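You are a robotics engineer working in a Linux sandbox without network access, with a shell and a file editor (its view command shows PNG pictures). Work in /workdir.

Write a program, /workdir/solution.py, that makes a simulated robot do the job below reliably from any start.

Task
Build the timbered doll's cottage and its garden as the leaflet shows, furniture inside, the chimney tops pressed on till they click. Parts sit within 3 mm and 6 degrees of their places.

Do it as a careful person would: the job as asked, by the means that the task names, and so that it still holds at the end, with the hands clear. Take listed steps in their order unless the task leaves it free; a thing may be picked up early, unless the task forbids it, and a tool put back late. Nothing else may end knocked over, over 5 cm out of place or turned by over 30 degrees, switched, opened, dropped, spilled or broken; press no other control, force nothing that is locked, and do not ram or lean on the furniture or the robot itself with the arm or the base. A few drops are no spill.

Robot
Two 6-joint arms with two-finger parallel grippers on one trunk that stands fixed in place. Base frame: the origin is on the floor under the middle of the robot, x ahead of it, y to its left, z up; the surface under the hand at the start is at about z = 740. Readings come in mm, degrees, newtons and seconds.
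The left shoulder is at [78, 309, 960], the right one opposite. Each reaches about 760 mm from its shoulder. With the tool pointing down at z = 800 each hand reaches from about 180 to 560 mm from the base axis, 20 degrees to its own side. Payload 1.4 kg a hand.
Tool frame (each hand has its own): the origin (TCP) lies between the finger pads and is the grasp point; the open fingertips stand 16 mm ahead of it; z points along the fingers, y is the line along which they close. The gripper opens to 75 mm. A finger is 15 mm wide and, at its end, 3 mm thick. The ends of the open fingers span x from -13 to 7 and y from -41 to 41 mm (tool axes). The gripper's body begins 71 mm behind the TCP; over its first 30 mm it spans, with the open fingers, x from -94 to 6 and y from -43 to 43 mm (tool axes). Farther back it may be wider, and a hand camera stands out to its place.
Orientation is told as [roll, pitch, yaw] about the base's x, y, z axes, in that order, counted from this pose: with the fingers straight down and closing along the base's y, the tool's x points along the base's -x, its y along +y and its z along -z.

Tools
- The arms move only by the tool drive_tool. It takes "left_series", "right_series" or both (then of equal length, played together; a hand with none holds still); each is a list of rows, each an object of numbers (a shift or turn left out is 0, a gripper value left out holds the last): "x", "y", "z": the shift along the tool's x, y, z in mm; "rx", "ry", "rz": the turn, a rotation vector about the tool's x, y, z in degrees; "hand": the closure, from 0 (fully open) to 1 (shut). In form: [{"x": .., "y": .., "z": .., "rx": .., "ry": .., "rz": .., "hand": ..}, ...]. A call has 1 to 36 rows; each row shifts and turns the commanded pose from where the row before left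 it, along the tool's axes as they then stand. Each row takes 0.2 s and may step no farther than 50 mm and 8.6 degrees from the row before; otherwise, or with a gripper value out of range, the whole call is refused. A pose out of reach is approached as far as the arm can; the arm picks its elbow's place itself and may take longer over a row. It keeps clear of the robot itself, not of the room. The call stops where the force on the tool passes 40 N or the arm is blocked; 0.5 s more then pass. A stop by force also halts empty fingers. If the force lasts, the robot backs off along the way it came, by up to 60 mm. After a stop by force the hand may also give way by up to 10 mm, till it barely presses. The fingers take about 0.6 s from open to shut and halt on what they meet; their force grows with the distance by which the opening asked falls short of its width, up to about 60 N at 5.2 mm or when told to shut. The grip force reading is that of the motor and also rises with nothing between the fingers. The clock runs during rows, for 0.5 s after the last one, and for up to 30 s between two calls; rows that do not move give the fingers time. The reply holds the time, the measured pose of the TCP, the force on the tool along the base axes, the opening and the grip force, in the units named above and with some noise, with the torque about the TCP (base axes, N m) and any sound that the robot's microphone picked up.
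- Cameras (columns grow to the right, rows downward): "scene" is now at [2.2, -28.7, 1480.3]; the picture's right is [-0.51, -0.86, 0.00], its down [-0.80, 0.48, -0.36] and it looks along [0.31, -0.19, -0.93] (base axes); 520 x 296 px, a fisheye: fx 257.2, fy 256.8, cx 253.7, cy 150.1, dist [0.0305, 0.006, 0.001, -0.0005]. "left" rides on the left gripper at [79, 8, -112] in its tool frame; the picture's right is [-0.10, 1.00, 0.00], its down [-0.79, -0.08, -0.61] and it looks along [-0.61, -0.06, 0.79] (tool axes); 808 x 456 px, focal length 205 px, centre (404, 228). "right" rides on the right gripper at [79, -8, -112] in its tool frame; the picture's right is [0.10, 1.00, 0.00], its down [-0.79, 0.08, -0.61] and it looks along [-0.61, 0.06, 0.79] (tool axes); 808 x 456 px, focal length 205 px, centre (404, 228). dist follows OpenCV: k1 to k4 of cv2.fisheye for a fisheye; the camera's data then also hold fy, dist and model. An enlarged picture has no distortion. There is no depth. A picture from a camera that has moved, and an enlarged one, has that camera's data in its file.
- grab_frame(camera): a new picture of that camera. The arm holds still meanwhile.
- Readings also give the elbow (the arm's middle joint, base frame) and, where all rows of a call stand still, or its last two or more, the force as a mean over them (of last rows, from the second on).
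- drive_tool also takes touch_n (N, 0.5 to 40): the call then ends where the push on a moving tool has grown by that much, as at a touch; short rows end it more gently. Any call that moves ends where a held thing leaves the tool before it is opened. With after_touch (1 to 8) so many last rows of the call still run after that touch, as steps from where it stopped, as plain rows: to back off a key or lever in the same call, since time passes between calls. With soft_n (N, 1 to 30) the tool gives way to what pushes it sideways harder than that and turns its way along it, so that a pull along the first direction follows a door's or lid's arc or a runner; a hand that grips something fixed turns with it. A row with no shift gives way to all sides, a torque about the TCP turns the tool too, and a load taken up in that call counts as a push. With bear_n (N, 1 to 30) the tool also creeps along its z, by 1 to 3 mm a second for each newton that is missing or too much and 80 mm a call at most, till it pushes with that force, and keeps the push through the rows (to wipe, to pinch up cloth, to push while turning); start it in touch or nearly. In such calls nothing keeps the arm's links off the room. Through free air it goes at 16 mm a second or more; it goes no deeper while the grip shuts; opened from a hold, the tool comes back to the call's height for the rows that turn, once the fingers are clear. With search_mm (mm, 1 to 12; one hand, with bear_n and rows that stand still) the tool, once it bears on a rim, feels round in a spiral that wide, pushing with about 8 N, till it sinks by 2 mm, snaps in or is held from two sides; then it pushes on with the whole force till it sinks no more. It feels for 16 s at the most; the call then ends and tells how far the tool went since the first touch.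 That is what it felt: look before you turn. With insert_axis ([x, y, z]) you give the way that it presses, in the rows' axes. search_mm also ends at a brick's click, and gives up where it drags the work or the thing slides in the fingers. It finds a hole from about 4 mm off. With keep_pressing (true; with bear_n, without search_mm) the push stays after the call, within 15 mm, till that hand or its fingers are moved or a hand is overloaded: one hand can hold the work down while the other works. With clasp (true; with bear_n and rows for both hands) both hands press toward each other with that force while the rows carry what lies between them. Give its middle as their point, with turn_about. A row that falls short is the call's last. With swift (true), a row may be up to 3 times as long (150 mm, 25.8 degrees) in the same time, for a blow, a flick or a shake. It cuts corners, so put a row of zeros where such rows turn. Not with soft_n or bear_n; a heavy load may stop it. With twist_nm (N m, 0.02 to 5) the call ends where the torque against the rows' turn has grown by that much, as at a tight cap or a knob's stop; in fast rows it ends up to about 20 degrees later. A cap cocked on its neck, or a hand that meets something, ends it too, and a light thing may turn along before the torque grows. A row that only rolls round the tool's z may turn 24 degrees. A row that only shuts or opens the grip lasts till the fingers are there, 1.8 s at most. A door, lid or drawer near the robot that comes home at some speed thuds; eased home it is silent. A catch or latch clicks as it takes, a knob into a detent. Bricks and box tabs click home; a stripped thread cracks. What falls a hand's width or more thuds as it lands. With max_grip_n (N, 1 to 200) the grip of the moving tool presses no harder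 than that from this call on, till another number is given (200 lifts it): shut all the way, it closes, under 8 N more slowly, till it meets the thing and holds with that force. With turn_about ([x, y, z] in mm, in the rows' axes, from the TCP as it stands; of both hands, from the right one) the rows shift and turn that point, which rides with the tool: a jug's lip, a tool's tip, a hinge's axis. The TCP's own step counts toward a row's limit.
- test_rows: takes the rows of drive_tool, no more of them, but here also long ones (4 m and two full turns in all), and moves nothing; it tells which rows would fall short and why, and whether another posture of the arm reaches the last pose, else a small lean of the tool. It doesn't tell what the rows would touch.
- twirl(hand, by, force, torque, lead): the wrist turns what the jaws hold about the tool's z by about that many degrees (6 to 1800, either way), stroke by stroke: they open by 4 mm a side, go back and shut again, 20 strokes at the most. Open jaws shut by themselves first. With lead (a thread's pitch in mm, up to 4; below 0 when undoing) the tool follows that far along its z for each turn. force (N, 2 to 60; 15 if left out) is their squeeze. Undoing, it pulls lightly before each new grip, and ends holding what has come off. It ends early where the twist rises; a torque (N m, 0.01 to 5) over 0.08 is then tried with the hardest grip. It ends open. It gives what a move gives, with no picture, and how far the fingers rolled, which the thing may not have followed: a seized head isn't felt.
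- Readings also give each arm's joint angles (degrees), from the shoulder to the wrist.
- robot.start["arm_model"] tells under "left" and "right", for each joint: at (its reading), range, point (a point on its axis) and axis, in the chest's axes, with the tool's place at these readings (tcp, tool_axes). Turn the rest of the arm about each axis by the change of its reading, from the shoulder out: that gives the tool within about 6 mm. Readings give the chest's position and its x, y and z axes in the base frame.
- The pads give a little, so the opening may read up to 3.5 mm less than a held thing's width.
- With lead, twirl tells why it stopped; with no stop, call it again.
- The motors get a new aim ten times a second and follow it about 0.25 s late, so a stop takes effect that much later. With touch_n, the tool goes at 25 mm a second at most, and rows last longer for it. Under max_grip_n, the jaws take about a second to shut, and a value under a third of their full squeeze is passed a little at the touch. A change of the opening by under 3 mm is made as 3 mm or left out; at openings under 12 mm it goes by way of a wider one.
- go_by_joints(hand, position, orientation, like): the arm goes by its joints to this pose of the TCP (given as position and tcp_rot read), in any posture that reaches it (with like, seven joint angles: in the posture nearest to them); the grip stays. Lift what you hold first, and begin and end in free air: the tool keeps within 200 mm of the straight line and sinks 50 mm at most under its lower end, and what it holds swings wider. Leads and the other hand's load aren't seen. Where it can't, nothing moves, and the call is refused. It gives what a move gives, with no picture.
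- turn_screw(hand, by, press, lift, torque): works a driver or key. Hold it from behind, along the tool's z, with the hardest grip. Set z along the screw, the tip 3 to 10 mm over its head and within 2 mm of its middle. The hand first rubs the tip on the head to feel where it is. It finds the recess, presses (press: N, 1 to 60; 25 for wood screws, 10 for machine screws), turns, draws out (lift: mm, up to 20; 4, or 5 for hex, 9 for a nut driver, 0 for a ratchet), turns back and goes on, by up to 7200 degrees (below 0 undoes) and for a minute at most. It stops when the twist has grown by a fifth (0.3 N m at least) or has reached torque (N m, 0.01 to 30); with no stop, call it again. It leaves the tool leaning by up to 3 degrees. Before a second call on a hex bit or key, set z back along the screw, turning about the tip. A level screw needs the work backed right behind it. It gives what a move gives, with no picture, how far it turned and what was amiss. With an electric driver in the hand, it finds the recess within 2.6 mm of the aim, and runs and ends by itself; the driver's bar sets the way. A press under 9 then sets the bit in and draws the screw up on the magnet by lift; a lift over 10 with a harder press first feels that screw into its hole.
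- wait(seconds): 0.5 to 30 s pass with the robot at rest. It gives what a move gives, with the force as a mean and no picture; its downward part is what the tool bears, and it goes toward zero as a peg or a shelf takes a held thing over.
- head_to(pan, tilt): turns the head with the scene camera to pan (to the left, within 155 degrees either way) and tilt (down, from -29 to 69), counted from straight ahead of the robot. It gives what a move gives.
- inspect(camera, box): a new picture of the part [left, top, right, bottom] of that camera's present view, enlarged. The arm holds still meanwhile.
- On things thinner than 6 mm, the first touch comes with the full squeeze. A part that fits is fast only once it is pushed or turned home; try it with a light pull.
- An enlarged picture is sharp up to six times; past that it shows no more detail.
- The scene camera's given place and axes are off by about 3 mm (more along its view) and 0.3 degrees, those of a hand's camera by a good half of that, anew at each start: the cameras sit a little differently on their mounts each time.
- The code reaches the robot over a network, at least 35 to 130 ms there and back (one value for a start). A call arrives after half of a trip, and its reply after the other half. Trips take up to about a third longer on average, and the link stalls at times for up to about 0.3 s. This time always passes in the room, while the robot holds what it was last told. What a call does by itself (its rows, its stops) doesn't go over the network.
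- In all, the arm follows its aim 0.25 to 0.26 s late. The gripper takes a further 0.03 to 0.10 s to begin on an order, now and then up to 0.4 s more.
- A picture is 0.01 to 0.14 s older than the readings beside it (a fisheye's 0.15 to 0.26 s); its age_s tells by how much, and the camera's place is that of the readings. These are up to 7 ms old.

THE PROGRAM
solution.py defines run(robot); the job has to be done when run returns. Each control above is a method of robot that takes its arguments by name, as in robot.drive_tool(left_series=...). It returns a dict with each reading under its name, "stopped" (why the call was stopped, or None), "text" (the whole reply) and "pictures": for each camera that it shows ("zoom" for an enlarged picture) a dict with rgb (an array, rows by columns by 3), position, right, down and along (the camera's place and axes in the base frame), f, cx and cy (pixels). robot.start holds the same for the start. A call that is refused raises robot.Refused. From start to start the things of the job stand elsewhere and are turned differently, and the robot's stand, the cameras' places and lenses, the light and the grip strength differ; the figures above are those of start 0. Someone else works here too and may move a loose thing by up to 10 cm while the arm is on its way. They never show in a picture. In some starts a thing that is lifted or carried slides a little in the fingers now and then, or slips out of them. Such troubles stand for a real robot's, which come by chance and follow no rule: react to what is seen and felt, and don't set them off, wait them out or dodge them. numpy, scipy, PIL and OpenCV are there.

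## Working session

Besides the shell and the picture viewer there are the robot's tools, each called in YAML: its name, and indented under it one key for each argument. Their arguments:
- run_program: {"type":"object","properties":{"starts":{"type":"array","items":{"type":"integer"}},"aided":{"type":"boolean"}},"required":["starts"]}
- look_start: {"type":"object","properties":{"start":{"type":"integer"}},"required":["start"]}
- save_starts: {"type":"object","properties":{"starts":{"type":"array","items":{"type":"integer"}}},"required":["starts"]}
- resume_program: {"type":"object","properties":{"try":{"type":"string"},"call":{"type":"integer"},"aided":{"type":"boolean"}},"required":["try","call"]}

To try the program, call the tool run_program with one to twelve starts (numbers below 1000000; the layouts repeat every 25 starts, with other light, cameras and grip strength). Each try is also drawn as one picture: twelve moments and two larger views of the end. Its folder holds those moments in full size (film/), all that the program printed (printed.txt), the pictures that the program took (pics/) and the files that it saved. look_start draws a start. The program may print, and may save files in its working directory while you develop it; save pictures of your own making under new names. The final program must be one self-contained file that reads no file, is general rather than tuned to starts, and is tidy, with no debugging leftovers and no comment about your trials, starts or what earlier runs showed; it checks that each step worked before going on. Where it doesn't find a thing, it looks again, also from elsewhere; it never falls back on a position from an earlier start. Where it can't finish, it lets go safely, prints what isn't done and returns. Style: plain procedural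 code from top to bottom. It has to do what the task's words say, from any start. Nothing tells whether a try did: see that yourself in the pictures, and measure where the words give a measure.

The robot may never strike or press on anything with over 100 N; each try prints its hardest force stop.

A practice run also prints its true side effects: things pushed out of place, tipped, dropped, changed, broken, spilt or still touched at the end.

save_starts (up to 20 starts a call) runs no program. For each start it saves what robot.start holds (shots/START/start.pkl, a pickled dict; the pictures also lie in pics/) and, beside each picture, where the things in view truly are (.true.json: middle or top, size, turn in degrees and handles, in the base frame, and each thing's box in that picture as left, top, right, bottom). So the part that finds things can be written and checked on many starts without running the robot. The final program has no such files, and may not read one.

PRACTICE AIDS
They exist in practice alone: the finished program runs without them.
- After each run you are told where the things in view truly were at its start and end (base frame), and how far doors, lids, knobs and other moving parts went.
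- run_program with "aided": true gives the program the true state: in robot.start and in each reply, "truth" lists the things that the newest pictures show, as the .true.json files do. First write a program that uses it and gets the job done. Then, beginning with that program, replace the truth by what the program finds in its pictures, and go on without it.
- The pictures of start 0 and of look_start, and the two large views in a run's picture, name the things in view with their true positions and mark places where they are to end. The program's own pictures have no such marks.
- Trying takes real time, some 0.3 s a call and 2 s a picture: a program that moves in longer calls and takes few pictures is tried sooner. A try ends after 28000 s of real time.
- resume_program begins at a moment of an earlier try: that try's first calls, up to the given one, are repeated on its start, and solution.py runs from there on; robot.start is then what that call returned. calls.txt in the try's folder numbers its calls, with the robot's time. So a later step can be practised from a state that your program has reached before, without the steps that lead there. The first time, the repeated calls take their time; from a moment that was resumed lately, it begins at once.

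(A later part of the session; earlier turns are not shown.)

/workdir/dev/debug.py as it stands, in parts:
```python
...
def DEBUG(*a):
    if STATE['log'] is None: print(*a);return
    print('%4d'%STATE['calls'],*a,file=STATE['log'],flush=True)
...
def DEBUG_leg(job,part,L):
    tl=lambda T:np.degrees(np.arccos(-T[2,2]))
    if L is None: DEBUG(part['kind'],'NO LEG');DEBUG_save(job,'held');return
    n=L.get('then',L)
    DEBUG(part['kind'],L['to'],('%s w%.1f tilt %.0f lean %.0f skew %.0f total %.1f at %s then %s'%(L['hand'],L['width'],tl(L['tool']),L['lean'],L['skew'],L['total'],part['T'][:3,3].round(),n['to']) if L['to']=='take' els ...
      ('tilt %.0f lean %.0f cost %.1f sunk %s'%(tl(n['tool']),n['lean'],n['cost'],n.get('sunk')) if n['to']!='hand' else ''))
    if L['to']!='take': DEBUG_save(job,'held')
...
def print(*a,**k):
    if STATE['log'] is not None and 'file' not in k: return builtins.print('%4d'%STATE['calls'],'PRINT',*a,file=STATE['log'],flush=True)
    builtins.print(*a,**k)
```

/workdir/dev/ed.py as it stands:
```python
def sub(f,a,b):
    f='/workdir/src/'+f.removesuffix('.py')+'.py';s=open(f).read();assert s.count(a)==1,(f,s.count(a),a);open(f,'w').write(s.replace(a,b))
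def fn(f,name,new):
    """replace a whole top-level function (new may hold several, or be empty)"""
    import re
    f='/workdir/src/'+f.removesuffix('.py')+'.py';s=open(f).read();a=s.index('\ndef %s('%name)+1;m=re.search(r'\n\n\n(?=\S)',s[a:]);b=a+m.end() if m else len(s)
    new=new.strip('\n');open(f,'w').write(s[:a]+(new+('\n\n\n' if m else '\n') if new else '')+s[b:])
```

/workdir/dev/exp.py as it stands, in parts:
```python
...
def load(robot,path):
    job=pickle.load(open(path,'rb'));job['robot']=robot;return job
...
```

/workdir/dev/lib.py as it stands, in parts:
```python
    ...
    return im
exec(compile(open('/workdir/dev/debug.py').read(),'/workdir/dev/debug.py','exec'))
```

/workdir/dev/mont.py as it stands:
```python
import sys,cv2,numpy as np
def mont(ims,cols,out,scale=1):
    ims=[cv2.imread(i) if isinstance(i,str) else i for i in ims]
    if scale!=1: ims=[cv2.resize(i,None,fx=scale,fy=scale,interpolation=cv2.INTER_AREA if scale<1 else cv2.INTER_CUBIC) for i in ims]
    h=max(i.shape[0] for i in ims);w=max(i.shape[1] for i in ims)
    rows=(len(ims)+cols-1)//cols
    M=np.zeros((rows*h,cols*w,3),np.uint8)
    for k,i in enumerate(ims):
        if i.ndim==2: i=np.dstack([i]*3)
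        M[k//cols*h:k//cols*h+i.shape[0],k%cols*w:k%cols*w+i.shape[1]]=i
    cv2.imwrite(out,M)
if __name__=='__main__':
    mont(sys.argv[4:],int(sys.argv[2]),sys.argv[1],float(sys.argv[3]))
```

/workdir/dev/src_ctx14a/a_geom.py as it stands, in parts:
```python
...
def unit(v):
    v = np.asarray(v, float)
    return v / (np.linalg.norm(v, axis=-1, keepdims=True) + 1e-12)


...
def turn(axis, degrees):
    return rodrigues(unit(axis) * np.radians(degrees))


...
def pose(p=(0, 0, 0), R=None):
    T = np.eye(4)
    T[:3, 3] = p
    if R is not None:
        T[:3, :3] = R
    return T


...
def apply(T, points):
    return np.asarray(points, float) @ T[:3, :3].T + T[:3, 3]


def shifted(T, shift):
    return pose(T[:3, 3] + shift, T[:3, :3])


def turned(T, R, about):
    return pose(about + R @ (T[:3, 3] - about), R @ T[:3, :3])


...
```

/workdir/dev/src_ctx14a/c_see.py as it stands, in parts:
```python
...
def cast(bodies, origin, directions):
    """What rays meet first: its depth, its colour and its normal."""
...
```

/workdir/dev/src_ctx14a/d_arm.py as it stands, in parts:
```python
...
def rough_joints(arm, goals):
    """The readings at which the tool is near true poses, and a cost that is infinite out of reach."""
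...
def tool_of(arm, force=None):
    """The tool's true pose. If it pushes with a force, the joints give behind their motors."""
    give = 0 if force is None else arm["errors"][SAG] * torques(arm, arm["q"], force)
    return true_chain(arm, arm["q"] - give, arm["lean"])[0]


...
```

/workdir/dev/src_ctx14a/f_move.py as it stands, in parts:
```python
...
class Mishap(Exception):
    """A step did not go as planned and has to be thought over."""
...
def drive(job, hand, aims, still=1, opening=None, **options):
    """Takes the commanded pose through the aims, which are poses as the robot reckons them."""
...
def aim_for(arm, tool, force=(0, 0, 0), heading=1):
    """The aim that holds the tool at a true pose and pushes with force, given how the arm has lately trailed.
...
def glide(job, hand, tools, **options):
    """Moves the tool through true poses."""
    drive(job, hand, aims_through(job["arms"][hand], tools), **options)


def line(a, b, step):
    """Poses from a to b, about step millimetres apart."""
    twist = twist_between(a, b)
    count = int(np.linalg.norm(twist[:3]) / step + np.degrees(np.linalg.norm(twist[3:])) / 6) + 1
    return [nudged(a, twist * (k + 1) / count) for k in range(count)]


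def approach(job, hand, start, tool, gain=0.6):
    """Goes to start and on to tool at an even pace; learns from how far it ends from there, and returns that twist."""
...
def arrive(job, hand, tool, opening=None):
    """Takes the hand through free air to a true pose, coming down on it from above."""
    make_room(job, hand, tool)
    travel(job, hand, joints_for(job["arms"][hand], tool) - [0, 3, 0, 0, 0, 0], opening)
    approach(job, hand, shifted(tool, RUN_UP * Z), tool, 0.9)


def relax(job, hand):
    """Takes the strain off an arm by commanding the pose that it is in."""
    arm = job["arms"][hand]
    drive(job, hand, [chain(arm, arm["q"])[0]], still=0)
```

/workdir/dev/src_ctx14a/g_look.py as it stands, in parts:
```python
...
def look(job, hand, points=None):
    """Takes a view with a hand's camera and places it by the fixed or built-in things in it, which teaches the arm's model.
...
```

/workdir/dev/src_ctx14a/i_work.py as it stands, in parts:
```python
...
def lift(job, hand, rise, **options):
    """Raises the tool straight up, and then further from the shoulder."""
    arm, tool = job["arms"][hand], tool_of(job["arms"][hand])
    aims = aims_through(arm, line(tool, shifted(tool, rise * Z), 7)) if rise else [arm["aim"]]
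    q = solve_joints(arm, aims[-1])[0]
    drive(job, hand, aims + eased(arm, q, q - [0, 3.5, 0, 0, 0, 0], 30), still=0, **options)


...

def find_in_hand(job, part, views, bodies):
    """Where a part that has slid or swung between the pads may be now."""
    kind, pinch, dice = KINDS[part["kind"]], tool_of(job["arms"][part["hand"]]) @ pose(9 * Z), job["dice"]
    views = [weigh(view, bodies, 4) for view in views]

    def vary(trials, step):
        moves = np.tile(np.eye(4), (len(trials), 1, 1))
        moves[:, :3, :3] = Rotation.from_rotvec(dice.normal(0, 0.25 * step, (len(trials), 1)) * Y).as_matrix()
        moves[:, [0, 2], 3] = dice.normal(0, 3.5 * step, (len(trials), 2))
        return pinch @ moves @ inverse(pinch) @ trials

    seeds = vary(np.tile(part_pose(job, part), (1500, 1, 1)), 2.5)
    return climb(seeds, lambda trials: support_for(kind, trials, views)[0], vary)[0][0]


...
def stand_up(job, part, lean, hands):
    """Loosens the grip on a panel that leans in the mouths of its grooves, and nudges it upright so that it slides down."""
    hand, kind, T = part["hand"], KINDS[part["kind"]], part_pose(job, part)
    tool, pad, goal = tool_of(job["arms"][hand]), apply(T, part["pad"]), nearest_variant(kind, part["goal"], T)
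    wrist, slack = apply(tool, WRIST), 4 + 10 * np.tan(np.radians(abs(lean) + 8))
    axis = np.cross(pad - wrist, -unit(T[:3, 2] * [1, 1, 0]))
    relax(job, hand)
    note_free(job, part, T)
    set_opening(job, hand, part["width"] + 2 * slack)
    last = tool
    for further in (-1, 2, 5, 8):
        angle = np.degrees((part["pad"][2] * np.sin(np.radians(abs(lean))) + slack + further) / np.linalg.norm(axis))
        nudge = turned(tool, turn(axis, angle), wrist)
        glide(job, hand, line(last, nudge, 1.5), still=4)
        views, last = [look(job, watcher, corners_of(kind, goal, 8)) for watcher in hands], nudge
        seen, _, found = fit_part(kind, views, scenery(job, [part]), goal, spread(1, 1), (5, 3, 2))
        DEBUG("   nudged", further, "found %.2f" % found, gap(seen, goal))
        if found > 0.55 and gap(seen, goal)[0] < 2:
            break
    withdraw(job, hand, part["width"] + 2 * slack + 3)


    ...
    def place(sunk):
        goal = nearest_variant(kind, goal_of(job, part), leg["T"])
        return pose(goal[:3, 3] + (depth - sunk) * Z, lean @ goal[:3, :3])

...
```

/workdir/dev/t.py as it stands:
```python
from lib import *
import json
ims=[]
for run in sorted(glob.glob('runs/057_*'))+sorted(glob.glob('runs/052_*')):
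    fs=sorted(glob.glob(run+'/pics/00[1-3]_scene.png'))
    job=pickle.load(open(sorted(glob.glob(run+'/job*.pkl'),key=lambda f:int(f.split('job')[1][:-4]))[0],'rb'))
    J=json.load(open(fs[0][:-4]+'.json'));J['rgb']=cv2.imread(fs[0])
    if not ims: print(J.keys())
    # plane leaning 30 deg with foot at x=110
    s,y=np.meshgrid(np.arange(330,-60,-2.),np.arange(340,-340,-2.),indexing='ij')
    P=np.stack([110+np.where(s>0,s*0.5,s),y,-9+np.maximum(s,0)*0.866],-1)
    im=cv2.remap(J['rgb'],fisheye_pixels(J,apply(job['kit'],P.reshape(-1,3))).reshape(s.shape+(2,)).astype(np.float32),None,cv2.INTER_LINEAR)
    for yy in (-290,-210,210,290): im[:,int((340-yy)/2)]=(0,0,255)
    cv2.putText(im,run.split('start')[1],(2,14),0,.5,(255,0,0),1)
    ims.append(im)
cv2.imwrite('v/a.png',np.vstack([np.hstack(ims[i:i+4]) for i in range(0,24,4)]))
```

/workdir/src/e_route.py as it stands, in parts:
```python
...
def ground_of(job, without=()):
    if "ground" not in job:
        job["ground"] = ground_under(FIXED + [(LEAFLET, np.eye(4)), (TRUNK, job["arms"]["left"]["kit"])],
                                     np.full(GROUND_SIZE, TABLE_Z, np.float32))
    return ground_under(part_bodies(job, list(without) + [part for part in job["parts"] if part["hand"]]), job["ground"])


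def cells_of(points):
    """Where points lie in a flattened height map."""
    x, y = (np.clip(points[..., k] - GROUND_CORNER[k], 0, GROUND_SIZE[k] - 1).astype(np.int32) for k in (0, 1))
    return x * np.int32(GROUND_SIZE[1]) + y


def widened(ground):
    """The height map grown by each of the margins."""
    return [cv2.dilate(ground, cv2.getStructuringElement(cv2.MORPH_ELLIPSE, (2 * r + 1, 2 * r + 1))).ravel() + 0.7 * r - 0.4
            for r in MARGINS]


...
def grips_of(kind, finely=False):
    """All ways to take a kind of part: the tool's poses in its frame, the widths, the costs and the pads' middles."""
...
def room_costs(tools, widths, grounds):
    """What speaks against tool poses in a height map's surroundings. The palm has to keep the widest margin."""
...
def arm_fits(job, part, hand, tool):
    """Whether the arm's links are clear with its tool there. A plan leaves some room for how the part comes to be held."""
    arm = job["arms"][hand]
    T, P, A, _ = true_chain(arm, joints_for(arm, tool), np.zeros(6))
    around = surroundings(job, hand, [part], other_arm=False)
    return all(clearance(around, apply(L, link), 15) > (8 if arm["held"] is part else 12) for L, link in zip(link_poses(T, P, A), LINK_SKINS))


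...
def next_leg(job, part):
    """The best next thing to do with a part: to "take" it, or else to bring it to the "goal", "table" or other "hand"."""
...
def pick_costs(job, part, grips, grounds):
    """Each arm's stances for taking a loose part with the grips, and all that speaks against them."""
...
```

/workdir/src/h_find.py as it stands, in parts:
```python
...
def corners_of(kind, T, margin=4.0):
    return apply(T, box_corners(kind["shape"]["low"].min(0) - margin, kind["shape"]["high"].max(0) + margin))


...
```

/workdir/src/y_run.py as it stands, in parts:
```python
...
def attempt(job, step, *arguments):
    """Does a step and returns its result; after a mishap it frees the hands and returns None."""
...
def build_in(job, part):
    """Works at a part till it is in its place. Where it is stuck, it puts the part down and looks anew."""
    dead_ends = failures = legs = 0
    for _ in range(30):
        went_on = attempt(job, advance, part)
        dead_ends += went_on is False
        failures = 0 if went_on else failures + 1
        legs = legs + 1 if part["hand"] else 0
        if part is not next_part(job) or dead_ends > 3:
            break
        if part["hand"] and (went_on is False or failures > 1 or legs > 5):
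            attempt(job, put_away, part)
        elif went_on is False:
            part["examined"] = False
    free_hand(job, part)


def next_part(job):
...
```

View /workdir/v/a.png

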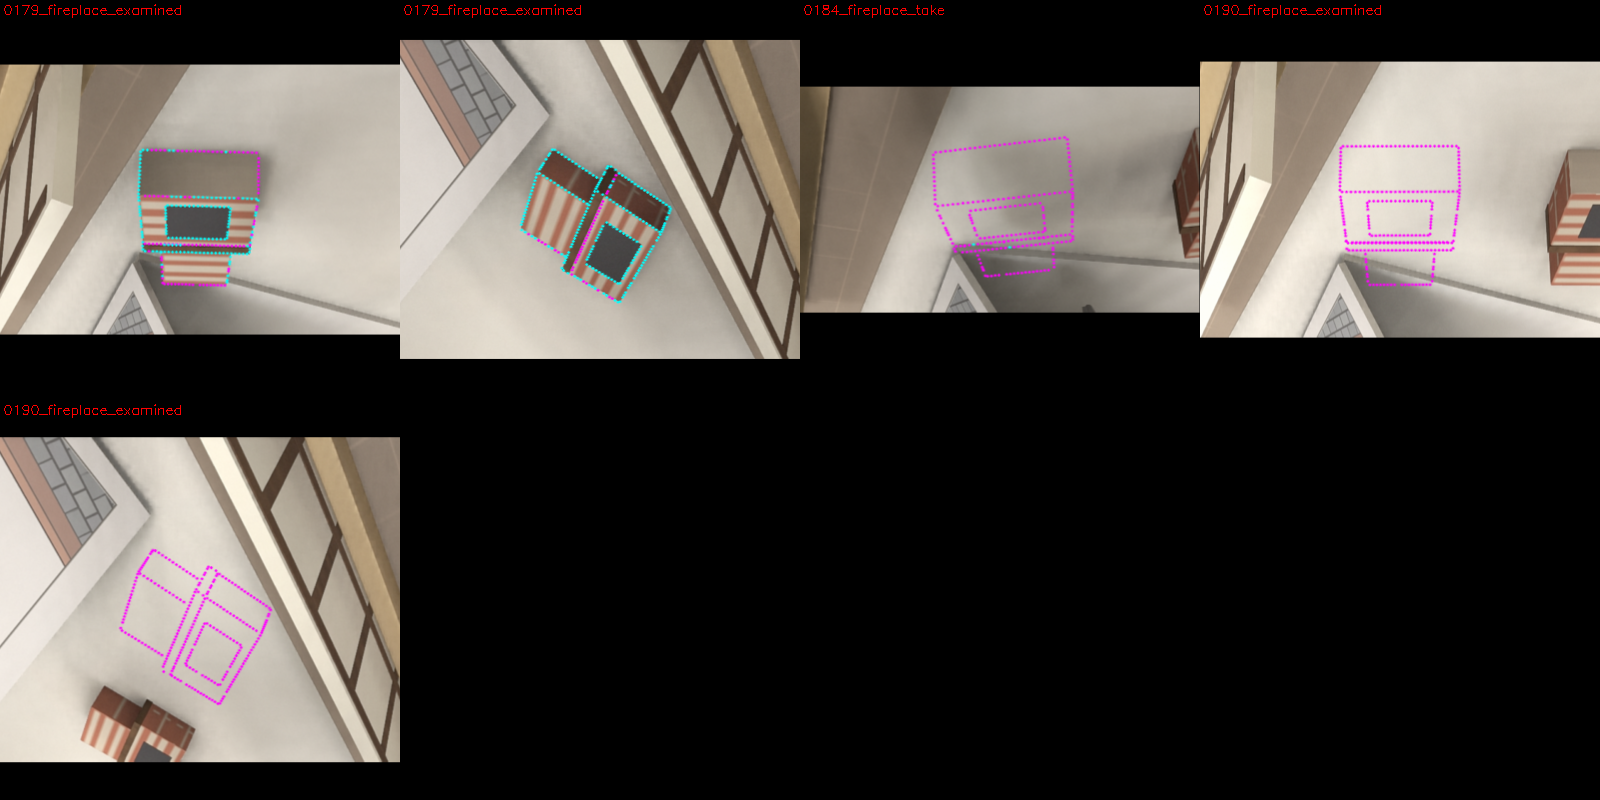

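```bash
cd /workdir && ls runs/057_start59/pics | grep -i scene | head; sed -i "s#'/pics/00\[1-3\]_scene.png'))#'/pics/*_scene.png'))[1:]#" dev/t.py; python3 dev/t.py
```

```text
000_scene.json
000_scene.png
005_scene.json
005_scene.png
dict_keys(['position', 'right', 'down', 'along', 'f', 'cx', 'cy', 'fy', 'dist', 'model', 'age_s', 'rgb'])
```

View /workdir/v/a.png

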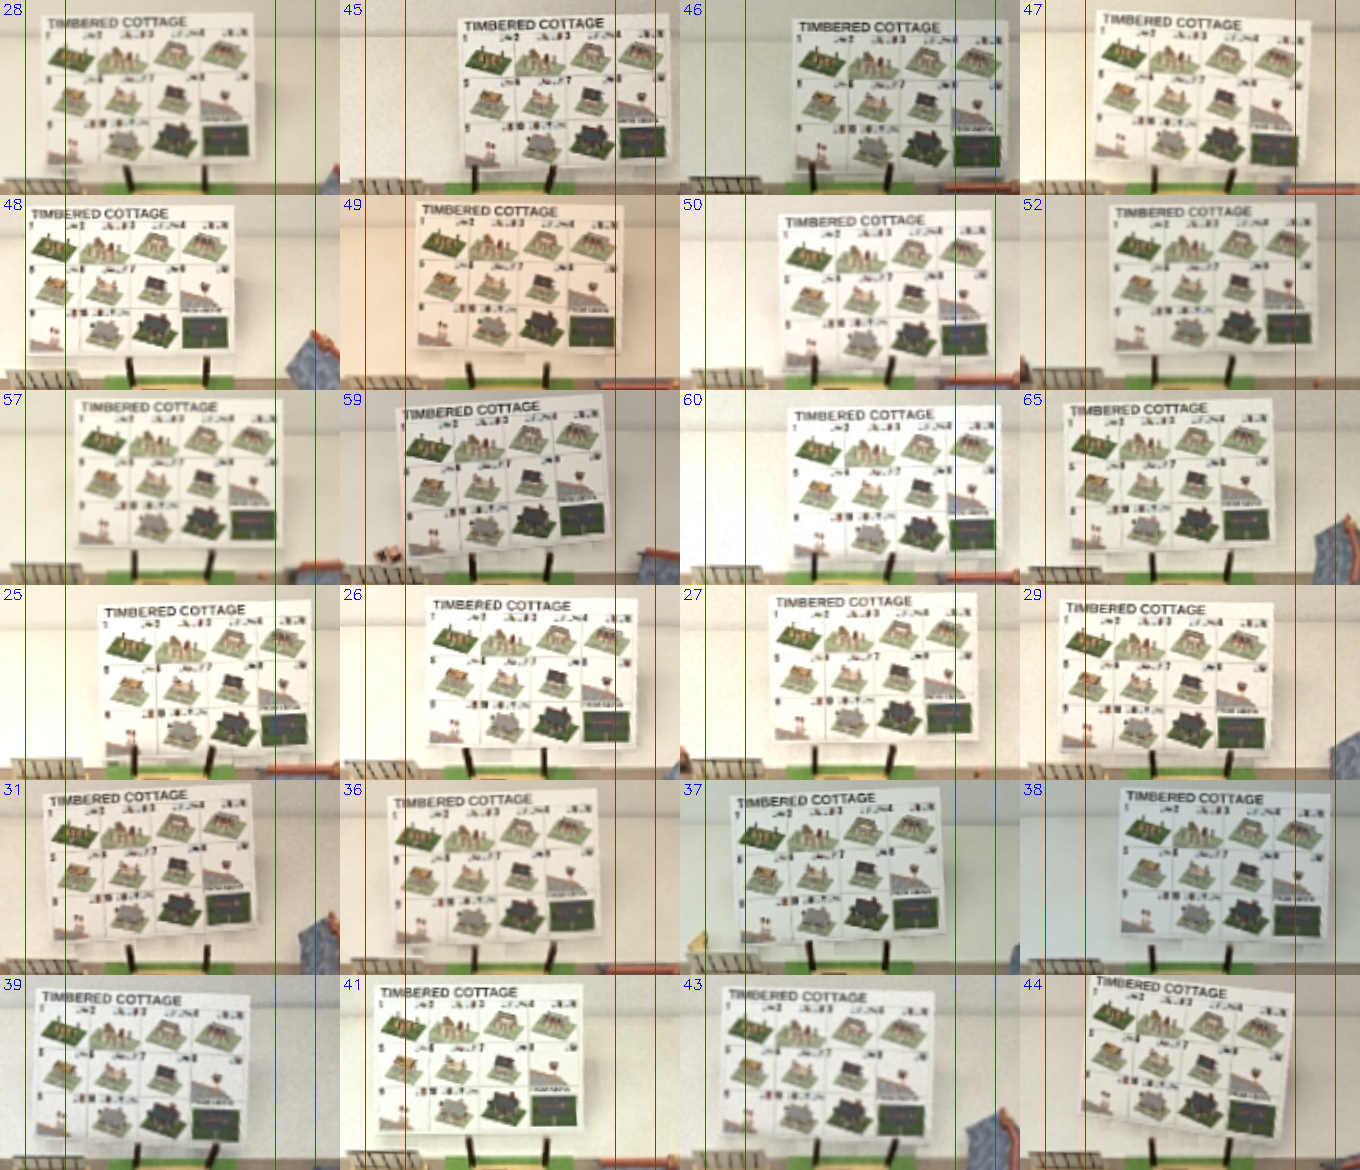

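```bash
cd /workdir && cat >> src/e_route.py <<'E'


def touching_pose(job, part, hand, tips, grounds):
    """A pose of a shut hand with its tips on the first of some points, which fits as well at the others; or None."""
    frames = Rotation.from_quat(job["dice"].normal(size=(20000, 4))).as_matrix()
    tools = np.tile(np.eye(4), (len(frames), 1, 1))
    tools[:, :3, :3], tools[:, :3, 3] = frames, tips[0] - 16 * frames[:, :, 2]
    cost = np.where(frames[:, 2, 2] < -0.6, 6 * (1 + frames[:, 2, 2]), np.inf)
    for tip in tips:
        k = np.flatnonzero(np.isfinite(cost))
        there = pose(tip - tips[0]) @ tools[k]
        cost[k] += sum(rough_joints(job["arms"][hand], pose(rise * Z) @ there)[1] for rise in (0, 40)) / len(tips)
        cost[k] += room_costs(there, np.zeros(len(k)), grounds)
    return next((tools[k] for k in np.argsort(cost)[:20] if np.isfinite(cost[k])
                 and all(arm_fits(job, part, hand, shifted(tools[k], tip - tips[0])) for tip in tips)), None)


def plan_drag(job, part):
    """A leg that draws a part by its top, from where no grip fits to a place where several do; or None."""
    kind, ground = KINDS[part["kind"]], ground_of(job, [part])
    grounds, points, options = widened(ground), apply(part["T"], kind["skin"]), []
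    above = apply(part["T"], kind["middle"]) + 100 * Z
    top = above - Z * cast([(kind["shape"], part["T"])], above, -Z[None])[0]
    shares = np.linspace(0, 1, 9)[:, None]
    for shift in job["dice"].uniform(-140, 140, (1500, 3)) * [1, 1, 0]:
        below = ground.ravel()[cells_of(points + (shares * shift)[1:, None])]
        if len(options) < 25 and below.max() < points[:, 2].min() + 2.5 and np.ptp(below[-1]) < 1 and top[0] + shift[0] > TABLE_FRONT + 40:
            costs = pick_costs(job, dict(part, T=shifted(part["T"], shift)), grips_of(kind), grounds)[1]
            options.append((np.sort(costs, None)[:8].clip(0, 40).mean() + np.linalg.norm(shift) / 30, shift))
    for cost, shift in sorted(options, key=lambda option: option[0])[:6]:
        for hand in HANDS if cost < 40 else ():
            tool = touching_pose(job, part, hand, top + shares * shift, grounds)
            if tool is not None:
                return {"hand": hand, "tool": tool, "shift": shift}
    return None
E
cat > dev/t.py <<'E'
import sys;sys.path.insert(0,'/workdir/dev')
from ed import *
sub('i_work','''def find_in_hand(''','''def drag(job, part):
    """Draws a part that cannot be gripped where it lies to a better place, with the shut fingertips on its top."""
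    leg = plan_drag(job, part)
    if leg is None:
        raise Mishap(f"the {part['kind']} cannot be got at")
    hand, tool = leg["hand"], leg["tool"]
    DEBUG(part["kind"], "drag", hand, part["T"][:3, 3], leg["shift"], tool[:3, 2])
    arm, part["examined"] = job["arms"][hand], False
    arrive(job, hand, shifted(tool, 20 * Z), 0)
    approach(job, hand, shifted(tool, 24 * Z), shifted(tool, 6 * Z), 0.9)
    drive(job, hand, [aim_for(arm, T) for T in line(shifted(tool, 6 * Z), tool, 3)] + [aim_for(arm, tool, -2 * Z)])
    start = tool_of(arm)
    drive(job, hand, [aim_for(arm, T, -3.5 * Z) for T in [tool] + line(tool, shifted(tool, leg["shift"]), 5)])
    DEBUG("   dragged", (tool_of(arm) - start)[:3, 3], arm["force"])
    part["T"] = shifted(part["T"], (tool_of(arm) - start)[:3, 3] * [1, 1, 0])
    relax(job, hand)
    lift(job, hand, 25)


def find_in_hand(''')
sub('y_run','''            part["examined"] = False
    free_hand''','''            part["examined"] = False
            if dead_ends > 1 and part["T"] is not None:
                attempt(job, drag, part)
    free_hand''')
E
python3 dev/t.py; cat > dev/t.py <<'E'
from lib import *
job=pickle.load(open('runs/052_start37/job107.pkl','rb'))
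part=job['parts'][0]
for i in range(2):
    t=time.time();leg=plan_drag(job,part);print(leg,time.time()-t)
    p=dict(part);part['T'],T0=shifted(part['T'],leg['shift']),part['T']
    for yaw in (-30,0,30):
        Tk=part['T'];part['T']=turned(Tk,turn(Z,yaw),apply(Tk,KINDS['stair']['middle']))
        DEBUG_leg(job,part,next_leg(job,part));part['T']=Tk
    part['T']=T0
E
python3 dev/t.py
```

```text
None 3.3404812812805176Traceback (most recent call last):
  File "/workdir/dev/t.py", line 6, in <module>
    p=dict(part);part['T'],T0=shifted(part['T'],leg['shift']),part['T']
                                                ~~~^^^^^^^^^
TypeError: 'NoneType' object is not subscriptable
```

```bash
cd /workdir && cat > dev/t.py <<'E'
from lib import *
job=pickle.load(open('runs/052_start37/job107.pkl','rb'))
part=job['parts'][0];kind=KINDS['stair'];grounds=widened(ground_of(job,[part]));T0=part['T']
for shift in ((0,50,0),(0,100,0),(0,140,0),(-10,140,0),(-40,150,0),(-80,150,0),(-120,160,0)):
    out=[]
    for yaw in (-30,0,30,60):
        T=shifted(turned(T0,turn(Z,yaw),apply(T0,kind['middle'])),np.array(shift,float))
        c=pick_costs(job,dict(part,T=T),grips_of(kind),grounds)[1]
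        out.append((int(np.isfinite(c).sum()),round(float(c.min()),1)))
    print(shift,out)
E
python3 dev/t.py
```

```text
(0, 50, 0) [(0, inf), (0, inf), (0, inf), (0, inf)]
(0, 100, 0) [(0, inf), (0, inf), (0, inf), (0, inf)]
(0, 140, 0) [(0, inf), (0, inf), (0, inf), (0, inf)]
(-10, 140, 0) [(0, inf), (0, inf), (0, inf), (0, inf)]
(-40, 150, 0) [(2, 3.6), (2, 33.9), (0, inf), (0, inf)]
(-80, 150, 0) [(8, 6.6), (5, 18.2), (0, inf), (1, 23.9)]
(-120, 160, 0) [(17, 2.8), (16, 11.2), (6, 7.1), (15, 7.1)]
```

```bash
cd /workdir && cat > dev/t.py <<'E'
import sys;sys.path.insert(0,'/workdir/dev')
from ed import *
fn('e_route','plan_drag','''def plan_drag(job, part):
    """A leg that draws a part by its top, with one bend, from where no grip fits to a place where many do; or None."""
    kind, ground = KINDS[part["kind"]], ground_of(job, [part])
    grounds, points, options = widened(ground), apply(part["T"], kind["skin"]), []
    above = apply(part["T"], kind["middle"]) + 100 * Z
    top = above - Z * cast([(kind["shape"], part["T"])], above, -Z[None])[0]
    for first, second in job["dice"].uniform(-1, 1, (20000, 2, 3)) * job["dice"].uniform(40, 200, (20000, 1, 1)) * [1, 1, 0]:
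        shifts = np.r_[np.linspace(0, first, 12), np.linspace(first, first + second, 12)[1:]]
        if (first + second)[0] < 20 and top[0] + shifts[:, 0].min() > TABLE_FRONT + 40:
            below = ground.ravel()[cells_of(points[::3] + shifts[1:, None])]
            if below.max() < points[:, 2].min() + 2.5 and np.ptp(below[-1]) < 1:
                costs = pick_costs(job, dict(part, T=shifted(part["T"], shifts[-1])), grips_of(kind), grounds)[1]
                room = [(wider[cells_of(points + shifts[3:, None])] < points[:, 2].min() + 7).mean() for wider in grounds]
                options.append((np.sort(costs, None)[:20].clip(0, 40).mean() + np.abs([first, second]).sum() / 50 - 100 * np.mean(room), shifts))
        if len(options) > 80:
            break
    for _, shifts in sorted(options, key=lambda option: option[0])[:8]:
        for hand in HANDS:
            tool = touching_pose(job, part, hand, top + shifts, grounds)
            if tool is not None:
                return {"hand": hand, "tool": tool, "shifts": shifts}
    return None
''')
sub('i_work','''leg["shift"], tool[:3, 2])''','''leg["shifts"][[11, -1]], tool[:3, 2])''')
sub('i_work','''    drive(job, hand, [aim_for(arm, T, -3.5 * Z) for T in [tool] + line(tool, shifted(tool, leg["shift"]), 5)])
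''','''    way = [shifted(tool, shift) for shift in leg["shifts"]]
    drive(job, hand, [aim_for(arm, T, -3.5 * Z) for a, b in zip([tool] + way, way) for T in line(a, b, 6)])
''')
E
python3 dev/t.py; cat > dev/t.py <<'E'
from lib import *
job=pickle.load(open('runs/052_start37/job107.pkl','rb'))
part=job['parts'][0]
for i in range(3):
    t=time.time();leg=plan_drag(job,part);print(leg['hand'],leg['tool'][:3,2],leg['shifts'][[11,-1]],time.time()-t)
    p=dict(part);part['T'],T0=shifted(part['T'],leg['shifts'][-1]),part['T']
    for yaw in (-30,0,30):
        Tk=part['T'];part['T']=turned(Tk,turn(Z,yaw),apply(Tk,KINDS['stair']['middle']))
        DEBUG_leg(job,part,next_leg(job,part));part['T']=Tk
    part['T']=T0
E
python3 dev/t.py
```

```text
left [ 0.73 -0.27 -0.63] [[  22.11   89.01    0.  ]
 [-123.84  247.67    0.  ]] 6.684059381484985
stair take left w49.0 tilt 30 lean 0 skew 0 total 26.5 at [-41. 554.  -0.] then table tilt 30 lean 0 cost 1.5 sunk None
stair take left w49.0 tilt 30 lean 0 skew 0 total 29.3 at [-45. 545.  -0.] then table tilt 30 lean 0 cost 1.5 sunk None
stair take left w42.0 tilt 25 lean 0 skew 0 total 17.3 at [-44. 535.  -0.] then table tilt 25 lean 0 cost 0.9 sunk None
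left [ 0.54 -0.37 -0.76] [[ 3.99  7.72  0.  ]
 [ 1.56 44.98  0.  ]] 5.705925464630127
stair take left w42.0 tilt 50 lean 0 skew 15 total 38.2 at [ 84. 351.  -0.] then hand 
stair take left w42.0 tilt 40 lean 0 skew 0 total 19.0 at [ 80. 342.  -0.] then hand 
stair take left w42.0 tilt 40 lean 0 skew 15 total 31.8 at [ 82. 333.  -0.] then hand 
left [ 0.49 -0.14 -0.86] [[ 5.01 -2.12 -0.  ]
 [ 3.04 14.5  -0.  ]] 5.816904783248901
stair take left w42.0 tilt 50 lean 0 skew 12 total 32.8 at [ 85. 321.  -0.] then hand 
stair NO LEG
stair take left w42.0 tilt 35 lean 0 skew 3 total 23.8 at [ 83. 302.  -0.] then hand 
```

```bash
cd /workdir && cat > dev/t.py <<'E'
import sys;sys.path.insert(0,'/workdir/dev')
from ed import *
fn('e_route','plan_drag','''def plan_drag(job, part):
    """A leg that draws a part by its top, with one bend, from where no grip fits to a place where many do; or None."""
    kind, ground = KINDS[part["kind"]], ground_of(job, [part])
    grounds, points, options = widened(ground), apply(part["T"], kind["skin"][::3]), []
    above = apply(part["T"], kind["middle"]) + 100 * Z
    top = above - Z * cast([(kind["shape"], part["T"])], above, -Z[None])[0]
    low, high = np.maximum((TABLE_FRONT + 40, -480, 0), top - 200), np.minimum((top[0] + 30, 480, 0), top + 200)
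    spots = (job["dice"].uniform(low[:2], high[:2], (300, 2)) - top[:2]) @ np.eye(2, 3)
    for end in spots[np.ptp(ground.ravel()[cells_of(points + spots[:, None])], axis=1) < 1][:120]:
        ways = np.concatenate([np.linspace(0, spots, 12, axis=1), np.linspace(spots, end, 12, axis=1)[:, 1:]], 1)
        cells = cells_of(points + ways[:, 1:, None])
        costs = (np.linalg.norm(np.diff(ways, axis=1), axis=2).sum(1) / 50 + (grounds[-1][cells] > points[:, 2].min() + 7).any(2).sum(1) / 4
                 + np.where(ground.ravel()[cells].max((1, 2)) < points[:, 2].min() + 2.5, 0, np.inf))
        if np.isfinite(costs.min()):
            picks = pick_costs(job, dict(part, T=shifted(part["T"], end)), grips_of(kind), grounds)[1]
            options.append((costs.min() + np.sort(picks, None)[:20].clip(0, 40).mean(), ways[costs.argmin()]))
    for _, shifts in sorted(options, key=lambda option: option[0])[:8]:
        for hand in HANDS:
            tool = touching_pose(job, part, hand, top + shifts, grounds)
            if tool is not None:
                return {"hand": hand, "tool": tool, "shifts": shifts}
    return None
''')
E
python3 dev/t.py; cat > dev/t.py <<'E'
from lib import *
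job=pickle.load(open('runs/052_start37/job107.pkl','rb'))
part=job['parts'][0]
for i in range(3):
    t=time.time();leg=plan_drag(job,part);print(leg['hand'],leg['tool'][:3,2],leg['shifts'][[11,-1]],time.time()-t)
    p=dict(part);part['T'],T0=shifted(part['T'],leg['shifts'][-1]),part['T']
    for yaw in (-30,0,30):
        Tk=part['T'];part['T']=turned(Tk,turn(Z,yaw),apply(Tk,KINDS['stair']['middle']))
        DEBUG_leg(job,part,next_leg(job,part));part['T']=Tk
    part['T']=T0
E
python3 dev/t.py
```

```text
left [ 0.68 -0.33 -0.65] [[  23.1   109.33    0.  ]
 [-180.88  178.51    0.  ]] 9.132265567779541
stair take left w42.0 tilt 30 lean 0 skew 0 total 27.7 at [-99. 485.  -0.] then hand 
stair take left w42.0 tilt 0 lean 0 skew 0 total 17.2 at [-102.  476.   -0.] then table tilt 0 lean 0 cost 0.5 sunk None
stair take left w49.0 tilt 10 lean 0 skew 0 total 18.0 at [-101.  466.   -0.] then table tilt 10 lean 0 cost 1.2 sunk None
left [ 0.65 -0.3  -0.69] [[  14.31  120.71    0.  ]
 [-188.96  167.96    0.  ]] 10.098518133163452
stair take left w49.0 tilt 10 lean 0 skew 0 total 19.7 at [-107.  474.   -0.] then table tilt 10 lean 0 cost 0.4 sunk None
stair take left w49.0 tilt 10 lean 0 skew 0 total 17.1 at [-110.  465.   -0.] then table tilt 10 lean 0 cost 0.4 sunk None
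stair take left w49.0 tilt 10 lean 0 skew 0 total 17.2 at [-109.  456.   -0.] then table tilt 10 lean 0 cost 0.4 sunk NoneTraceback (most recent call last):
  File "/workdir/dev/t.py", line 5, in <module>
    t=time.time();leg=plan_drag(job,part);print(leg['hand'],leg['tool'][:3,2],leg['shifts'][[11,-1]],time.time()-t)
                                                ~~~^^^^^^^^
TypeError: 'NoneType' object is not subscriptable
```

```bash
cd /workdir && sed -i 's/key=lambda option: option\[0\])\[:8\]:/key=lambda option: option[0])[:25]:/' src/e_route.py && dev/go.sh "resume=[('052_start37',107)],stop='stair',limit=400"
```

```text
(no output)
```

resume_program:
  try: "runs/052_start37"
  call: 107

```text
start 37: the program ran to its end; ended at 538 s after 163 calls; force stops 0; side effects: none; picture: runs/058_start37/film.png
truly, at the start (base frame, mm): long wall panel middle [628.0, 252.0, 778.0], turned -90.0 degrees; red door panel middle [576.0, 340.0, 778.0], turned -90.0 degrees; side wall panel middle [524.0, 220.0, 778.0], turned -90.0 degrees; window panel middle [524.0, 340.0, 778.0], turned -90.0 degrees; side wall panel middle [576.0, 220.0, 778.0], turned -90.0 degrees; window panel middle [472.0, 202.0, 778.0], turned -90.0 degrees; brick fireplace middle [493.0, 340.0, 772.0], turned 177.0 degrees; stair flight middle [695.0, 306.0, 749.0], turned -116.0 degrees; loft floor middle [392.0, 255.0, 763.0], turned -90.0 degrees; gable panel middle [468.0, -195.0, 774.0], turned -90.0 degrees; gable panel middle [520.0, -195.0, 774.0], turned -90.0 degrees; attic cot middle [413.0, -243.0, 757.0], turned -37.0 degrees; slate roof middle [598.0, -339.0, 787.0], turned 163.0 degrees; chimney stack middle [446.0, -383.0, 755.0], turned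 -102.0 degrees; picket fence middle [438.0, 75.0, 763.0], turned -90.0 degrees; picket fence middle [438.0, -35.0, 763.0], turned -90.0 degrees
truly, at the end (base frame, mm): long wall panel middle [628.0, 252.0, 778.0], turned -90.0 degrees; red door panel middle [576.0, 340.0, 778.0], turned -90.0 degrees; side wall panel middle [524.0, 220.0, 778.0], turned -90.0 degrees; side wall panel middle [576.0, 220.0, 778.0], turned -90.0 degrees; window panel middle [472.0, 202.0, 778.0], turned -90.0 degrees; brick fireplace middle [493.0, 340.0, 772.0], turned 177.0 degrees; stair flight middle [610.0, 48.0, 787.0], turned -90.0 degrees; loft floor middle [392.0, 255.0, 763.0], turned -90.0 degrees; gable panel middle [468.0, -195.0, 774.0], turned -90.0 degrees; gable panel middle [520.0, -195.0, 774.0], turned -90.0 degrees; attic cot middle [413.0, -243.0, 757.0], turned -37.0 degrees; slate roof middle [598.0, -339.0, 787.0], turned 163.0 degrees; chimney stack middle [446.0, -383.0, 755.0], turned -102.0 degrees; picket fence middle [438.0, 75.0, 763.0], turned -90.0 degrees; picket fence middle [438.0, -35.0, 763.0], turned -90.0 degrees; tiny apple tree middle [341.0, 77.0, 759.0], turned -90.0 degrees
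```

```bash
cd /workdir && cut -c1-190 runs/058_start37/log.txt | grep -v "close_on\|hover" | head -70
```

```text
 107 resumed /workdir/runs/052_start37/job107.pkl
 113        4224 q 1.66 shown 1.68 found 0.95 [ 79.48 297.25   0.14] [-1.  0.  0.] -22
 113        1622 q 0.61 shown 1.84 found 0.43 [ 79.47 297.26   0.14] [ 1. -0.  0.] 160
 113        3535 q 1.38 shown 1.80 found 0.50 [107.65 306.91   0.11] [ 1. -0.  0.] 149
 113        692 q 0.26 shown 1.83 found 0.25 [107.7  306.89   0.11] [-1.  0.  0.] -39
 113        4206 q 1.66 shown 1.68 found 0.95 [ 79.38 297.22   0.35] [-1.  0.  0.] -19
 113    examined stair 2 (np.float64(0.7879799355697082), np.float64(0.29499820319494063))
 113 stair NO LEG
 113 SAVED held clock 229 real 12 cpu 9
 119        4758 q 1.76 shown 1.81 found 0.99 [ 79.6  297.15   0.09] [-1.  0.  0.] 2
 119        1864 q 0.67 shown 1.91 found 0.44 [ 79.59 297.1    0.09] [1. 0. 0.] 153
 119        4022 q 1.47 shown 1.86 found 0.55 [107.78 306.65   0.09] [ 1. -0.  0.] 151
 119        741 q 0.26 shown 1.88 found 0.27 [107.78 306.66   0.09] [-1.  0.  0.] -34
 119        4752 q 1.76 shown 1.81 found 0.98 [ 79.5  297.16   0.29] [-1.  0.  0.] 4
 119    examined stair 2 (np.float64(0.1661458794548868), np.float64(0.11467676682349826))
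 119 stair NO LEG
 119 SAVED held clock 245 real 21 cpu 13
 119 stair drag left [ 79.6  297.15   0.09] [[  21.2   117.52    0.  ]
 [-190.21  181.94    0.  ]] [ 0.76 -0.2  -0.62]
 125    dragged [-187.34  176.11  -17.43] [ 3.8  0.8 -0.5]
 133        5340 q 1.97 shown 1.84 found 0.00 [-59.67 461.69  15.16] [-0.91  0.16 -0.38] -16
 133        5109 q 1.89 shown 1.81 found 0.00 [-59.22 461.77  15.18] [ 0.91 -0.16 -0.38] 164
 133        5307 q 1.85 shown 1.83 found 0.00 [-82.96 467.75  10.7 ] [ 0.97 -0.18 -0.15] -158
 133        5148 q 1.81 shown 1.86 found 0.00 [-82.96 467.75  10.7 ] [-0.97  0.18 -0.15] 22
 133        5591 q 2.11 shown 1.76 found 0.00 [-55.65 443.83  13.44] [ 0.6   0.6  -0.53] -135
 133        5337 q 2.03 shown 1.74 found 0.00 [-55.65 443.83  13.44] [-0.6  -0.6  -0.53] 45
 133        5184 q 1.82 shown 1.85 found 0.01 [-70.99 474.87  14.65] [ 0.5  -0.86 -0.04] -143
 133        4764 q 1.82 shown 1.90 found 0.01 [-69.76 475.72  14.83] [-0.52  0.86 -0.03] 38
 133        4908 q 1.79 shown 1.82 found 0.00 [-107.74  473.26    0.09] [-1.  0.  0.] 2
 133    examined stair 2 lost
 150    patch 411 [  27.62 -359.38   50.44]
 151    patch 343 [  15.73 -368.59   67.21]
 152    patch 211 [ -33.33 -336.04   55.79]
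 153    patch 99 [ -60.69 -332.89   55.7 ]
 154    patch 97 [-181.5  -273.33   11.81]
 155    patch 93 [ -44.65 -356.09   71.72]
 156    patch 90 [ -63.31 -344.59   71.85]
 161    patch 938 [115.07 306.68  -9.  ]
 162        1301 q 1.66 shown 0.74 found 0.44 [106.67 312.81  -8.99] [0. 0. 1.] 78
 162        1157 q 1.56 shown 0.58 found 0.14 [106.54 311.97  -8.99] [-0. -0.  1.] -105
 162        1349 q 1.75 shown 0.81 found 0.90 [ 85.9  317.44  11.98] [-0. -1.  0.] -105
 162        1073 q 1.63 shown 0.45 found 0.44 [ 84.04 318.66  13.43] [-0.    1.    0.02] 75
 162        1402 q 1.79 shown 0.58 found 0.12 [ 95.32 320.56  -3.44] [-0.33 -0.15  0.93] -106
 162        1164 q 1.32 shown 0.70 found 0.13 [ 97.08 321.7   -3.  ] [0.33 0.13 0.94] 81
 162    found stair [ 85.9  317.44  11.98] [-0. -1.  0.] -105
 168        4619 q 2.04 shown 1.68 found 1.00 [ 86.55 317.57  12.07] [-0. -1.  0.] -105
 168        1862 q 0.79 shown 1.49 found 0.37 [ 86.52 317.58  12.18] [0. 1. 0.] 75
 168        4611 q 2.03 shown 1.68 found 1.00 [ 86.51 317.58  12.16] [-0. -1.  0.] -105
 168    examined stair 2 (np.float64(0.6743562255912522), np.float64(0.08626865580225236))
 168 stair take left w18.0 tilt 40 lean 0 skew 0 total 18.0 at [ 87. 318.  12.] then hand 
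 173    last look 0.94 [-0.21  0.06  0.23] [-0.17 -0.47  0.11]
 178    grip 17.2 18 53.2
 179 stair table  tilt 40 lean 0 cost 0.6 sunk None
 179 SAVED held clock 376 real 98 cpu 47
 184    held 0.75 ['0.82'] [-1.05  0.09  0.52] [-0.59 -1.26  0.47] sd [0.54 0.33 0.24]
 197        4113 q 1.74 shown 1.74 found 0.84 [-191.82 -151.13   20.9 ] [ 0. -1.  0.] -116
 197        1009 q 0.38 shown 1.84 found 0.33 [-191.74 -151.14   20.71] [-0.  1.  0.] 64
 197        2954 q 1.53 shown 1.78 found 0.26 [-172.93 -157.92    1.29] [0.11 0.02 0.99] 72
 197        987 q 0.41 shown 1.89 found 0.11 [-172.77 -158.67    1.79] [-0.11  0.04  0.99] -110
 197        3094 q 1.37 shown 1.83 found 0.40 [-173.09 -161.67    3.28] [ 0.01 -0.12  0.99] 65
 197        1223 q 0.47 shown 1.95 found 0.18 [-172.94 -160.42   -0.02] [-0. -0.  1.] -116
 197        4121 q 1.74 shown 1.74 found 0.84 [-191.77 -151.07   20.7 ] [ 0. -1.  0.] -116
 197    examined stair 2 (np.float64(2.878918762728654), np.float64(0.3214492222455244))
 197 stair take right w18.0 tilt 0 lean 0 skew 0 total 14.7 at [-192. -151.   21.] then hand 
 202    last look 0.98 [-0.24  0.02 -0.07] [ 0.04 -0.09  0.1 ]
 205    grip 17.6 18 52.8
 206 stair hand  
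 206 SAVED held clock 431 real 128 cpu 54
 213    held 0.73 ['0.95', '0.94'] [-0.44  0.41 -0.28] [-0.07 -0.28  0.48] sd [0.13 0.21 0.16]
 219    grip 4.8 6 53.0
```

```bash
cd /workdir && cat > dev/t.py <<'E'
import sys;sys.path.insert(0,'/workdir/dev')
from ed import *
s=open('/workdir/src/e_route.py').read()
s=s[:s.index('def touching_pose(')]+'''def ways_out(job, part):
    """The first stretches of free ways, with one bend, along which a part could slide to where many grips fit; the best first."""
    kind, ground = KINDS[part["kind"]], ground_of(job, [part])
    grounds, points, options = widened(ground), apply(part["T"], kind["skin"][::3]), []
    floor, middle = points[:, 2].min(), points.mean(0)[:2]
    low, high = np.maximum((TABLE_FRONT + 40, -480), middle - 200), np.minimum((middle[0] + 30, 480), middle + 200)
    spots = (job["dice"].uniform(low, high, (300, 2)) - middle) @ np.eye(2, 3)
    for end in spots[np.ptp(ground.ravel()[cells_of(points + spots[:, None])], axis=1) < 1][:120]:
        ways = np.concatenate([np.linspace(0, spots, 12, axis=1), np.linspace(spots, end, 12, axis=1)[:, 1:]], 1)
        cells = cells_of(points + ways[:, 1:, None])
        costs = np.linalg.norm(np.diff(ways, axis=1), axis=2).sum(1) / 50 + (grounds[-1][cells] > floor + 7).any(2).sum(1) / 4
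        costs[(ground.ravel()[cells].max((1, 2)) > floor + 2.5) | (np.linalg.norm(spots, axis=1) < 25)] = np.inf
        if np.isfinite(costs.min()):
            picks = pick_costs(job, dict(part, T=shifted(part["T"], end)), grips_of(kind), grounds)[1]
            options.append((costs.min() + np.sort(picks, None)[:20].clip(0, 40).mean(), costs.argmin()))
    return spots[[k for _, k in sorted(options)]]


def plan_nudge(job, part):
    """A leg in which shut fingertips push a part some way out of a place where no grip fits; or None."""
    kind, frames = KINDS[part["kind"]], Rotation.from_quat(job["dice"].normal(size=(30000, 4))).as_matrix()
    points, frames = apply(part["T"], kind["skin"]), frames[frames[:, 2, 2] < -0.55]
    middle = np.r_[apply(part["T"], kind["middle"])[:2], points[:, 2].min() + 0.65 * np.ptp(points[:, 2])]
    before, after = widened(ground_of(job)), widened(ground_of(job, [part]))
    for way in ways_out(job, part)[:30]:
        along, beside = (points - middle) @ unit(way), (points - middle) @ np.cross(unit(way), Z)
        behind = job["dice"].uniform(6, 20, len(frames)) - along[np.abs(beside) < 8].min()
        tools = np.tile(np.eye(4), (len(frames), 1, 1))
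        tools[:, :3, :3], tools[:, :3, 3] = frames, middle - np.outer(behind, unit(way)) - 16 * frames[:, :, 2]
        shift = unit(way) * (min(np.linalg.norm(way), 60) + 12)
        for hand, arm in job["arms"].items():
            cost = 6 * (1 + frames[:, 2, 2]) + behind / 10
            for share in np.linspace(0, 1, 7):
                k = np.flatnonzero(np.isfinite(cost))
                cost[k] += sum(rough_joints(arm, pose(share * shift + rise * Z) @ tools[k])[1] for rise in (0, 40)) / 7
                k = np.flatnonzero(np.isfinite(cost))
                cost[k] += room_costs(pose(share * shift) @ tools[k], np.zeros(len(k)), after if share else before)
            for k in np.argsort(cost)[:10]:
                if np.isfinite(cost[k]) and all(arm_fits(job, part, hand, shifted(tools[k], share * shift)) for share in (0, 0.5, 1)):
                    return {"hand": hand, "tool": tools[k], "shift": shift}
    return None
'''
open('/workdir/src/e_route.py','w').write(s)
fn('i_work','drag','''def nudge(job, part):
    """Pushes a part that cannot be gripped where it lies towards a better place."""
    leg = plan_nudge(job, part)
    if leg is None:
        raise Mishap(f"the {part['kind']} cannot be got at")
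    hand, tool = leg["hand"], leg["tool"]
    DEBUG(part["kind"], "nudge", hand, part["T"][:3, 3], leg["shift"], tool[:3, 2])
    arrive(job, hand, shifted(tool, 30 * Z), 0)
    approach(job, hand, shifted(tool, 34 * Z), shifted(tool, 14 * Z), 0.9)
    approach(job, hand, shifted(tool, 18 * Z), tool)
    part.update({"T": shifted(part["T"], leg["shift"] / 2), "examined": False})
    glide(job, hand, line(tool, shifted(tool, leg["shift"]), 5), touch_n=14)
    DEBUG("   nudged", (tool_of(job["arms"][hand]) - tool)[:3, 3], job["arms"][hand]["force"])
    lift(job, hand, 30)
''')
sub('i_work',', 5), touch_n=14)',', 5))')
sub('i_work','''        nudge = turned(tool, turn(axis, angle), wrist)
        glide(job, hand, line(last, nudge, 1.5), still=4)
        views, last = [look(job, watcher, corners_of(kind, goal, 8)) for watcher in hands], nudge''','''        swung = turned(tool, turn(axis, angle), wrist)
        glide(job, hand, line(last, swung, 1.5), still=4)
        views, last = [look(job, watcher, corners_of(kind, goal, 8)) for watcher in hands], swung''')
sub('y_run','attempt(job, drag, part)','attempt(job, nudge, part)')
E
python3 dev/t.py; cat > dev/t.py <<'E'
from lib import *
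job=pickle.load(open('runs/052_start37/job107.pkl','rb'))
part=job['parts'][0];T0=part['T']
for i in range(2):
  part['T']=T0
  for n in range(6):
    t=time.time();leg=plan_nudge(job,part)
    if leg is None: print('none');break
    print(leg['hand'],leg['tool'][:3,2],leg['tool'][:3,0],leg['tool'][:3,3],leg['shift'],time.time()-t)
    part['T']=shifted(part['T'],leg['shift']*0.8)
    L=next_leg(job,part);DEBUG_leg(job,part,L)
E
python3 dev/t.py
```

```text
none
none
```

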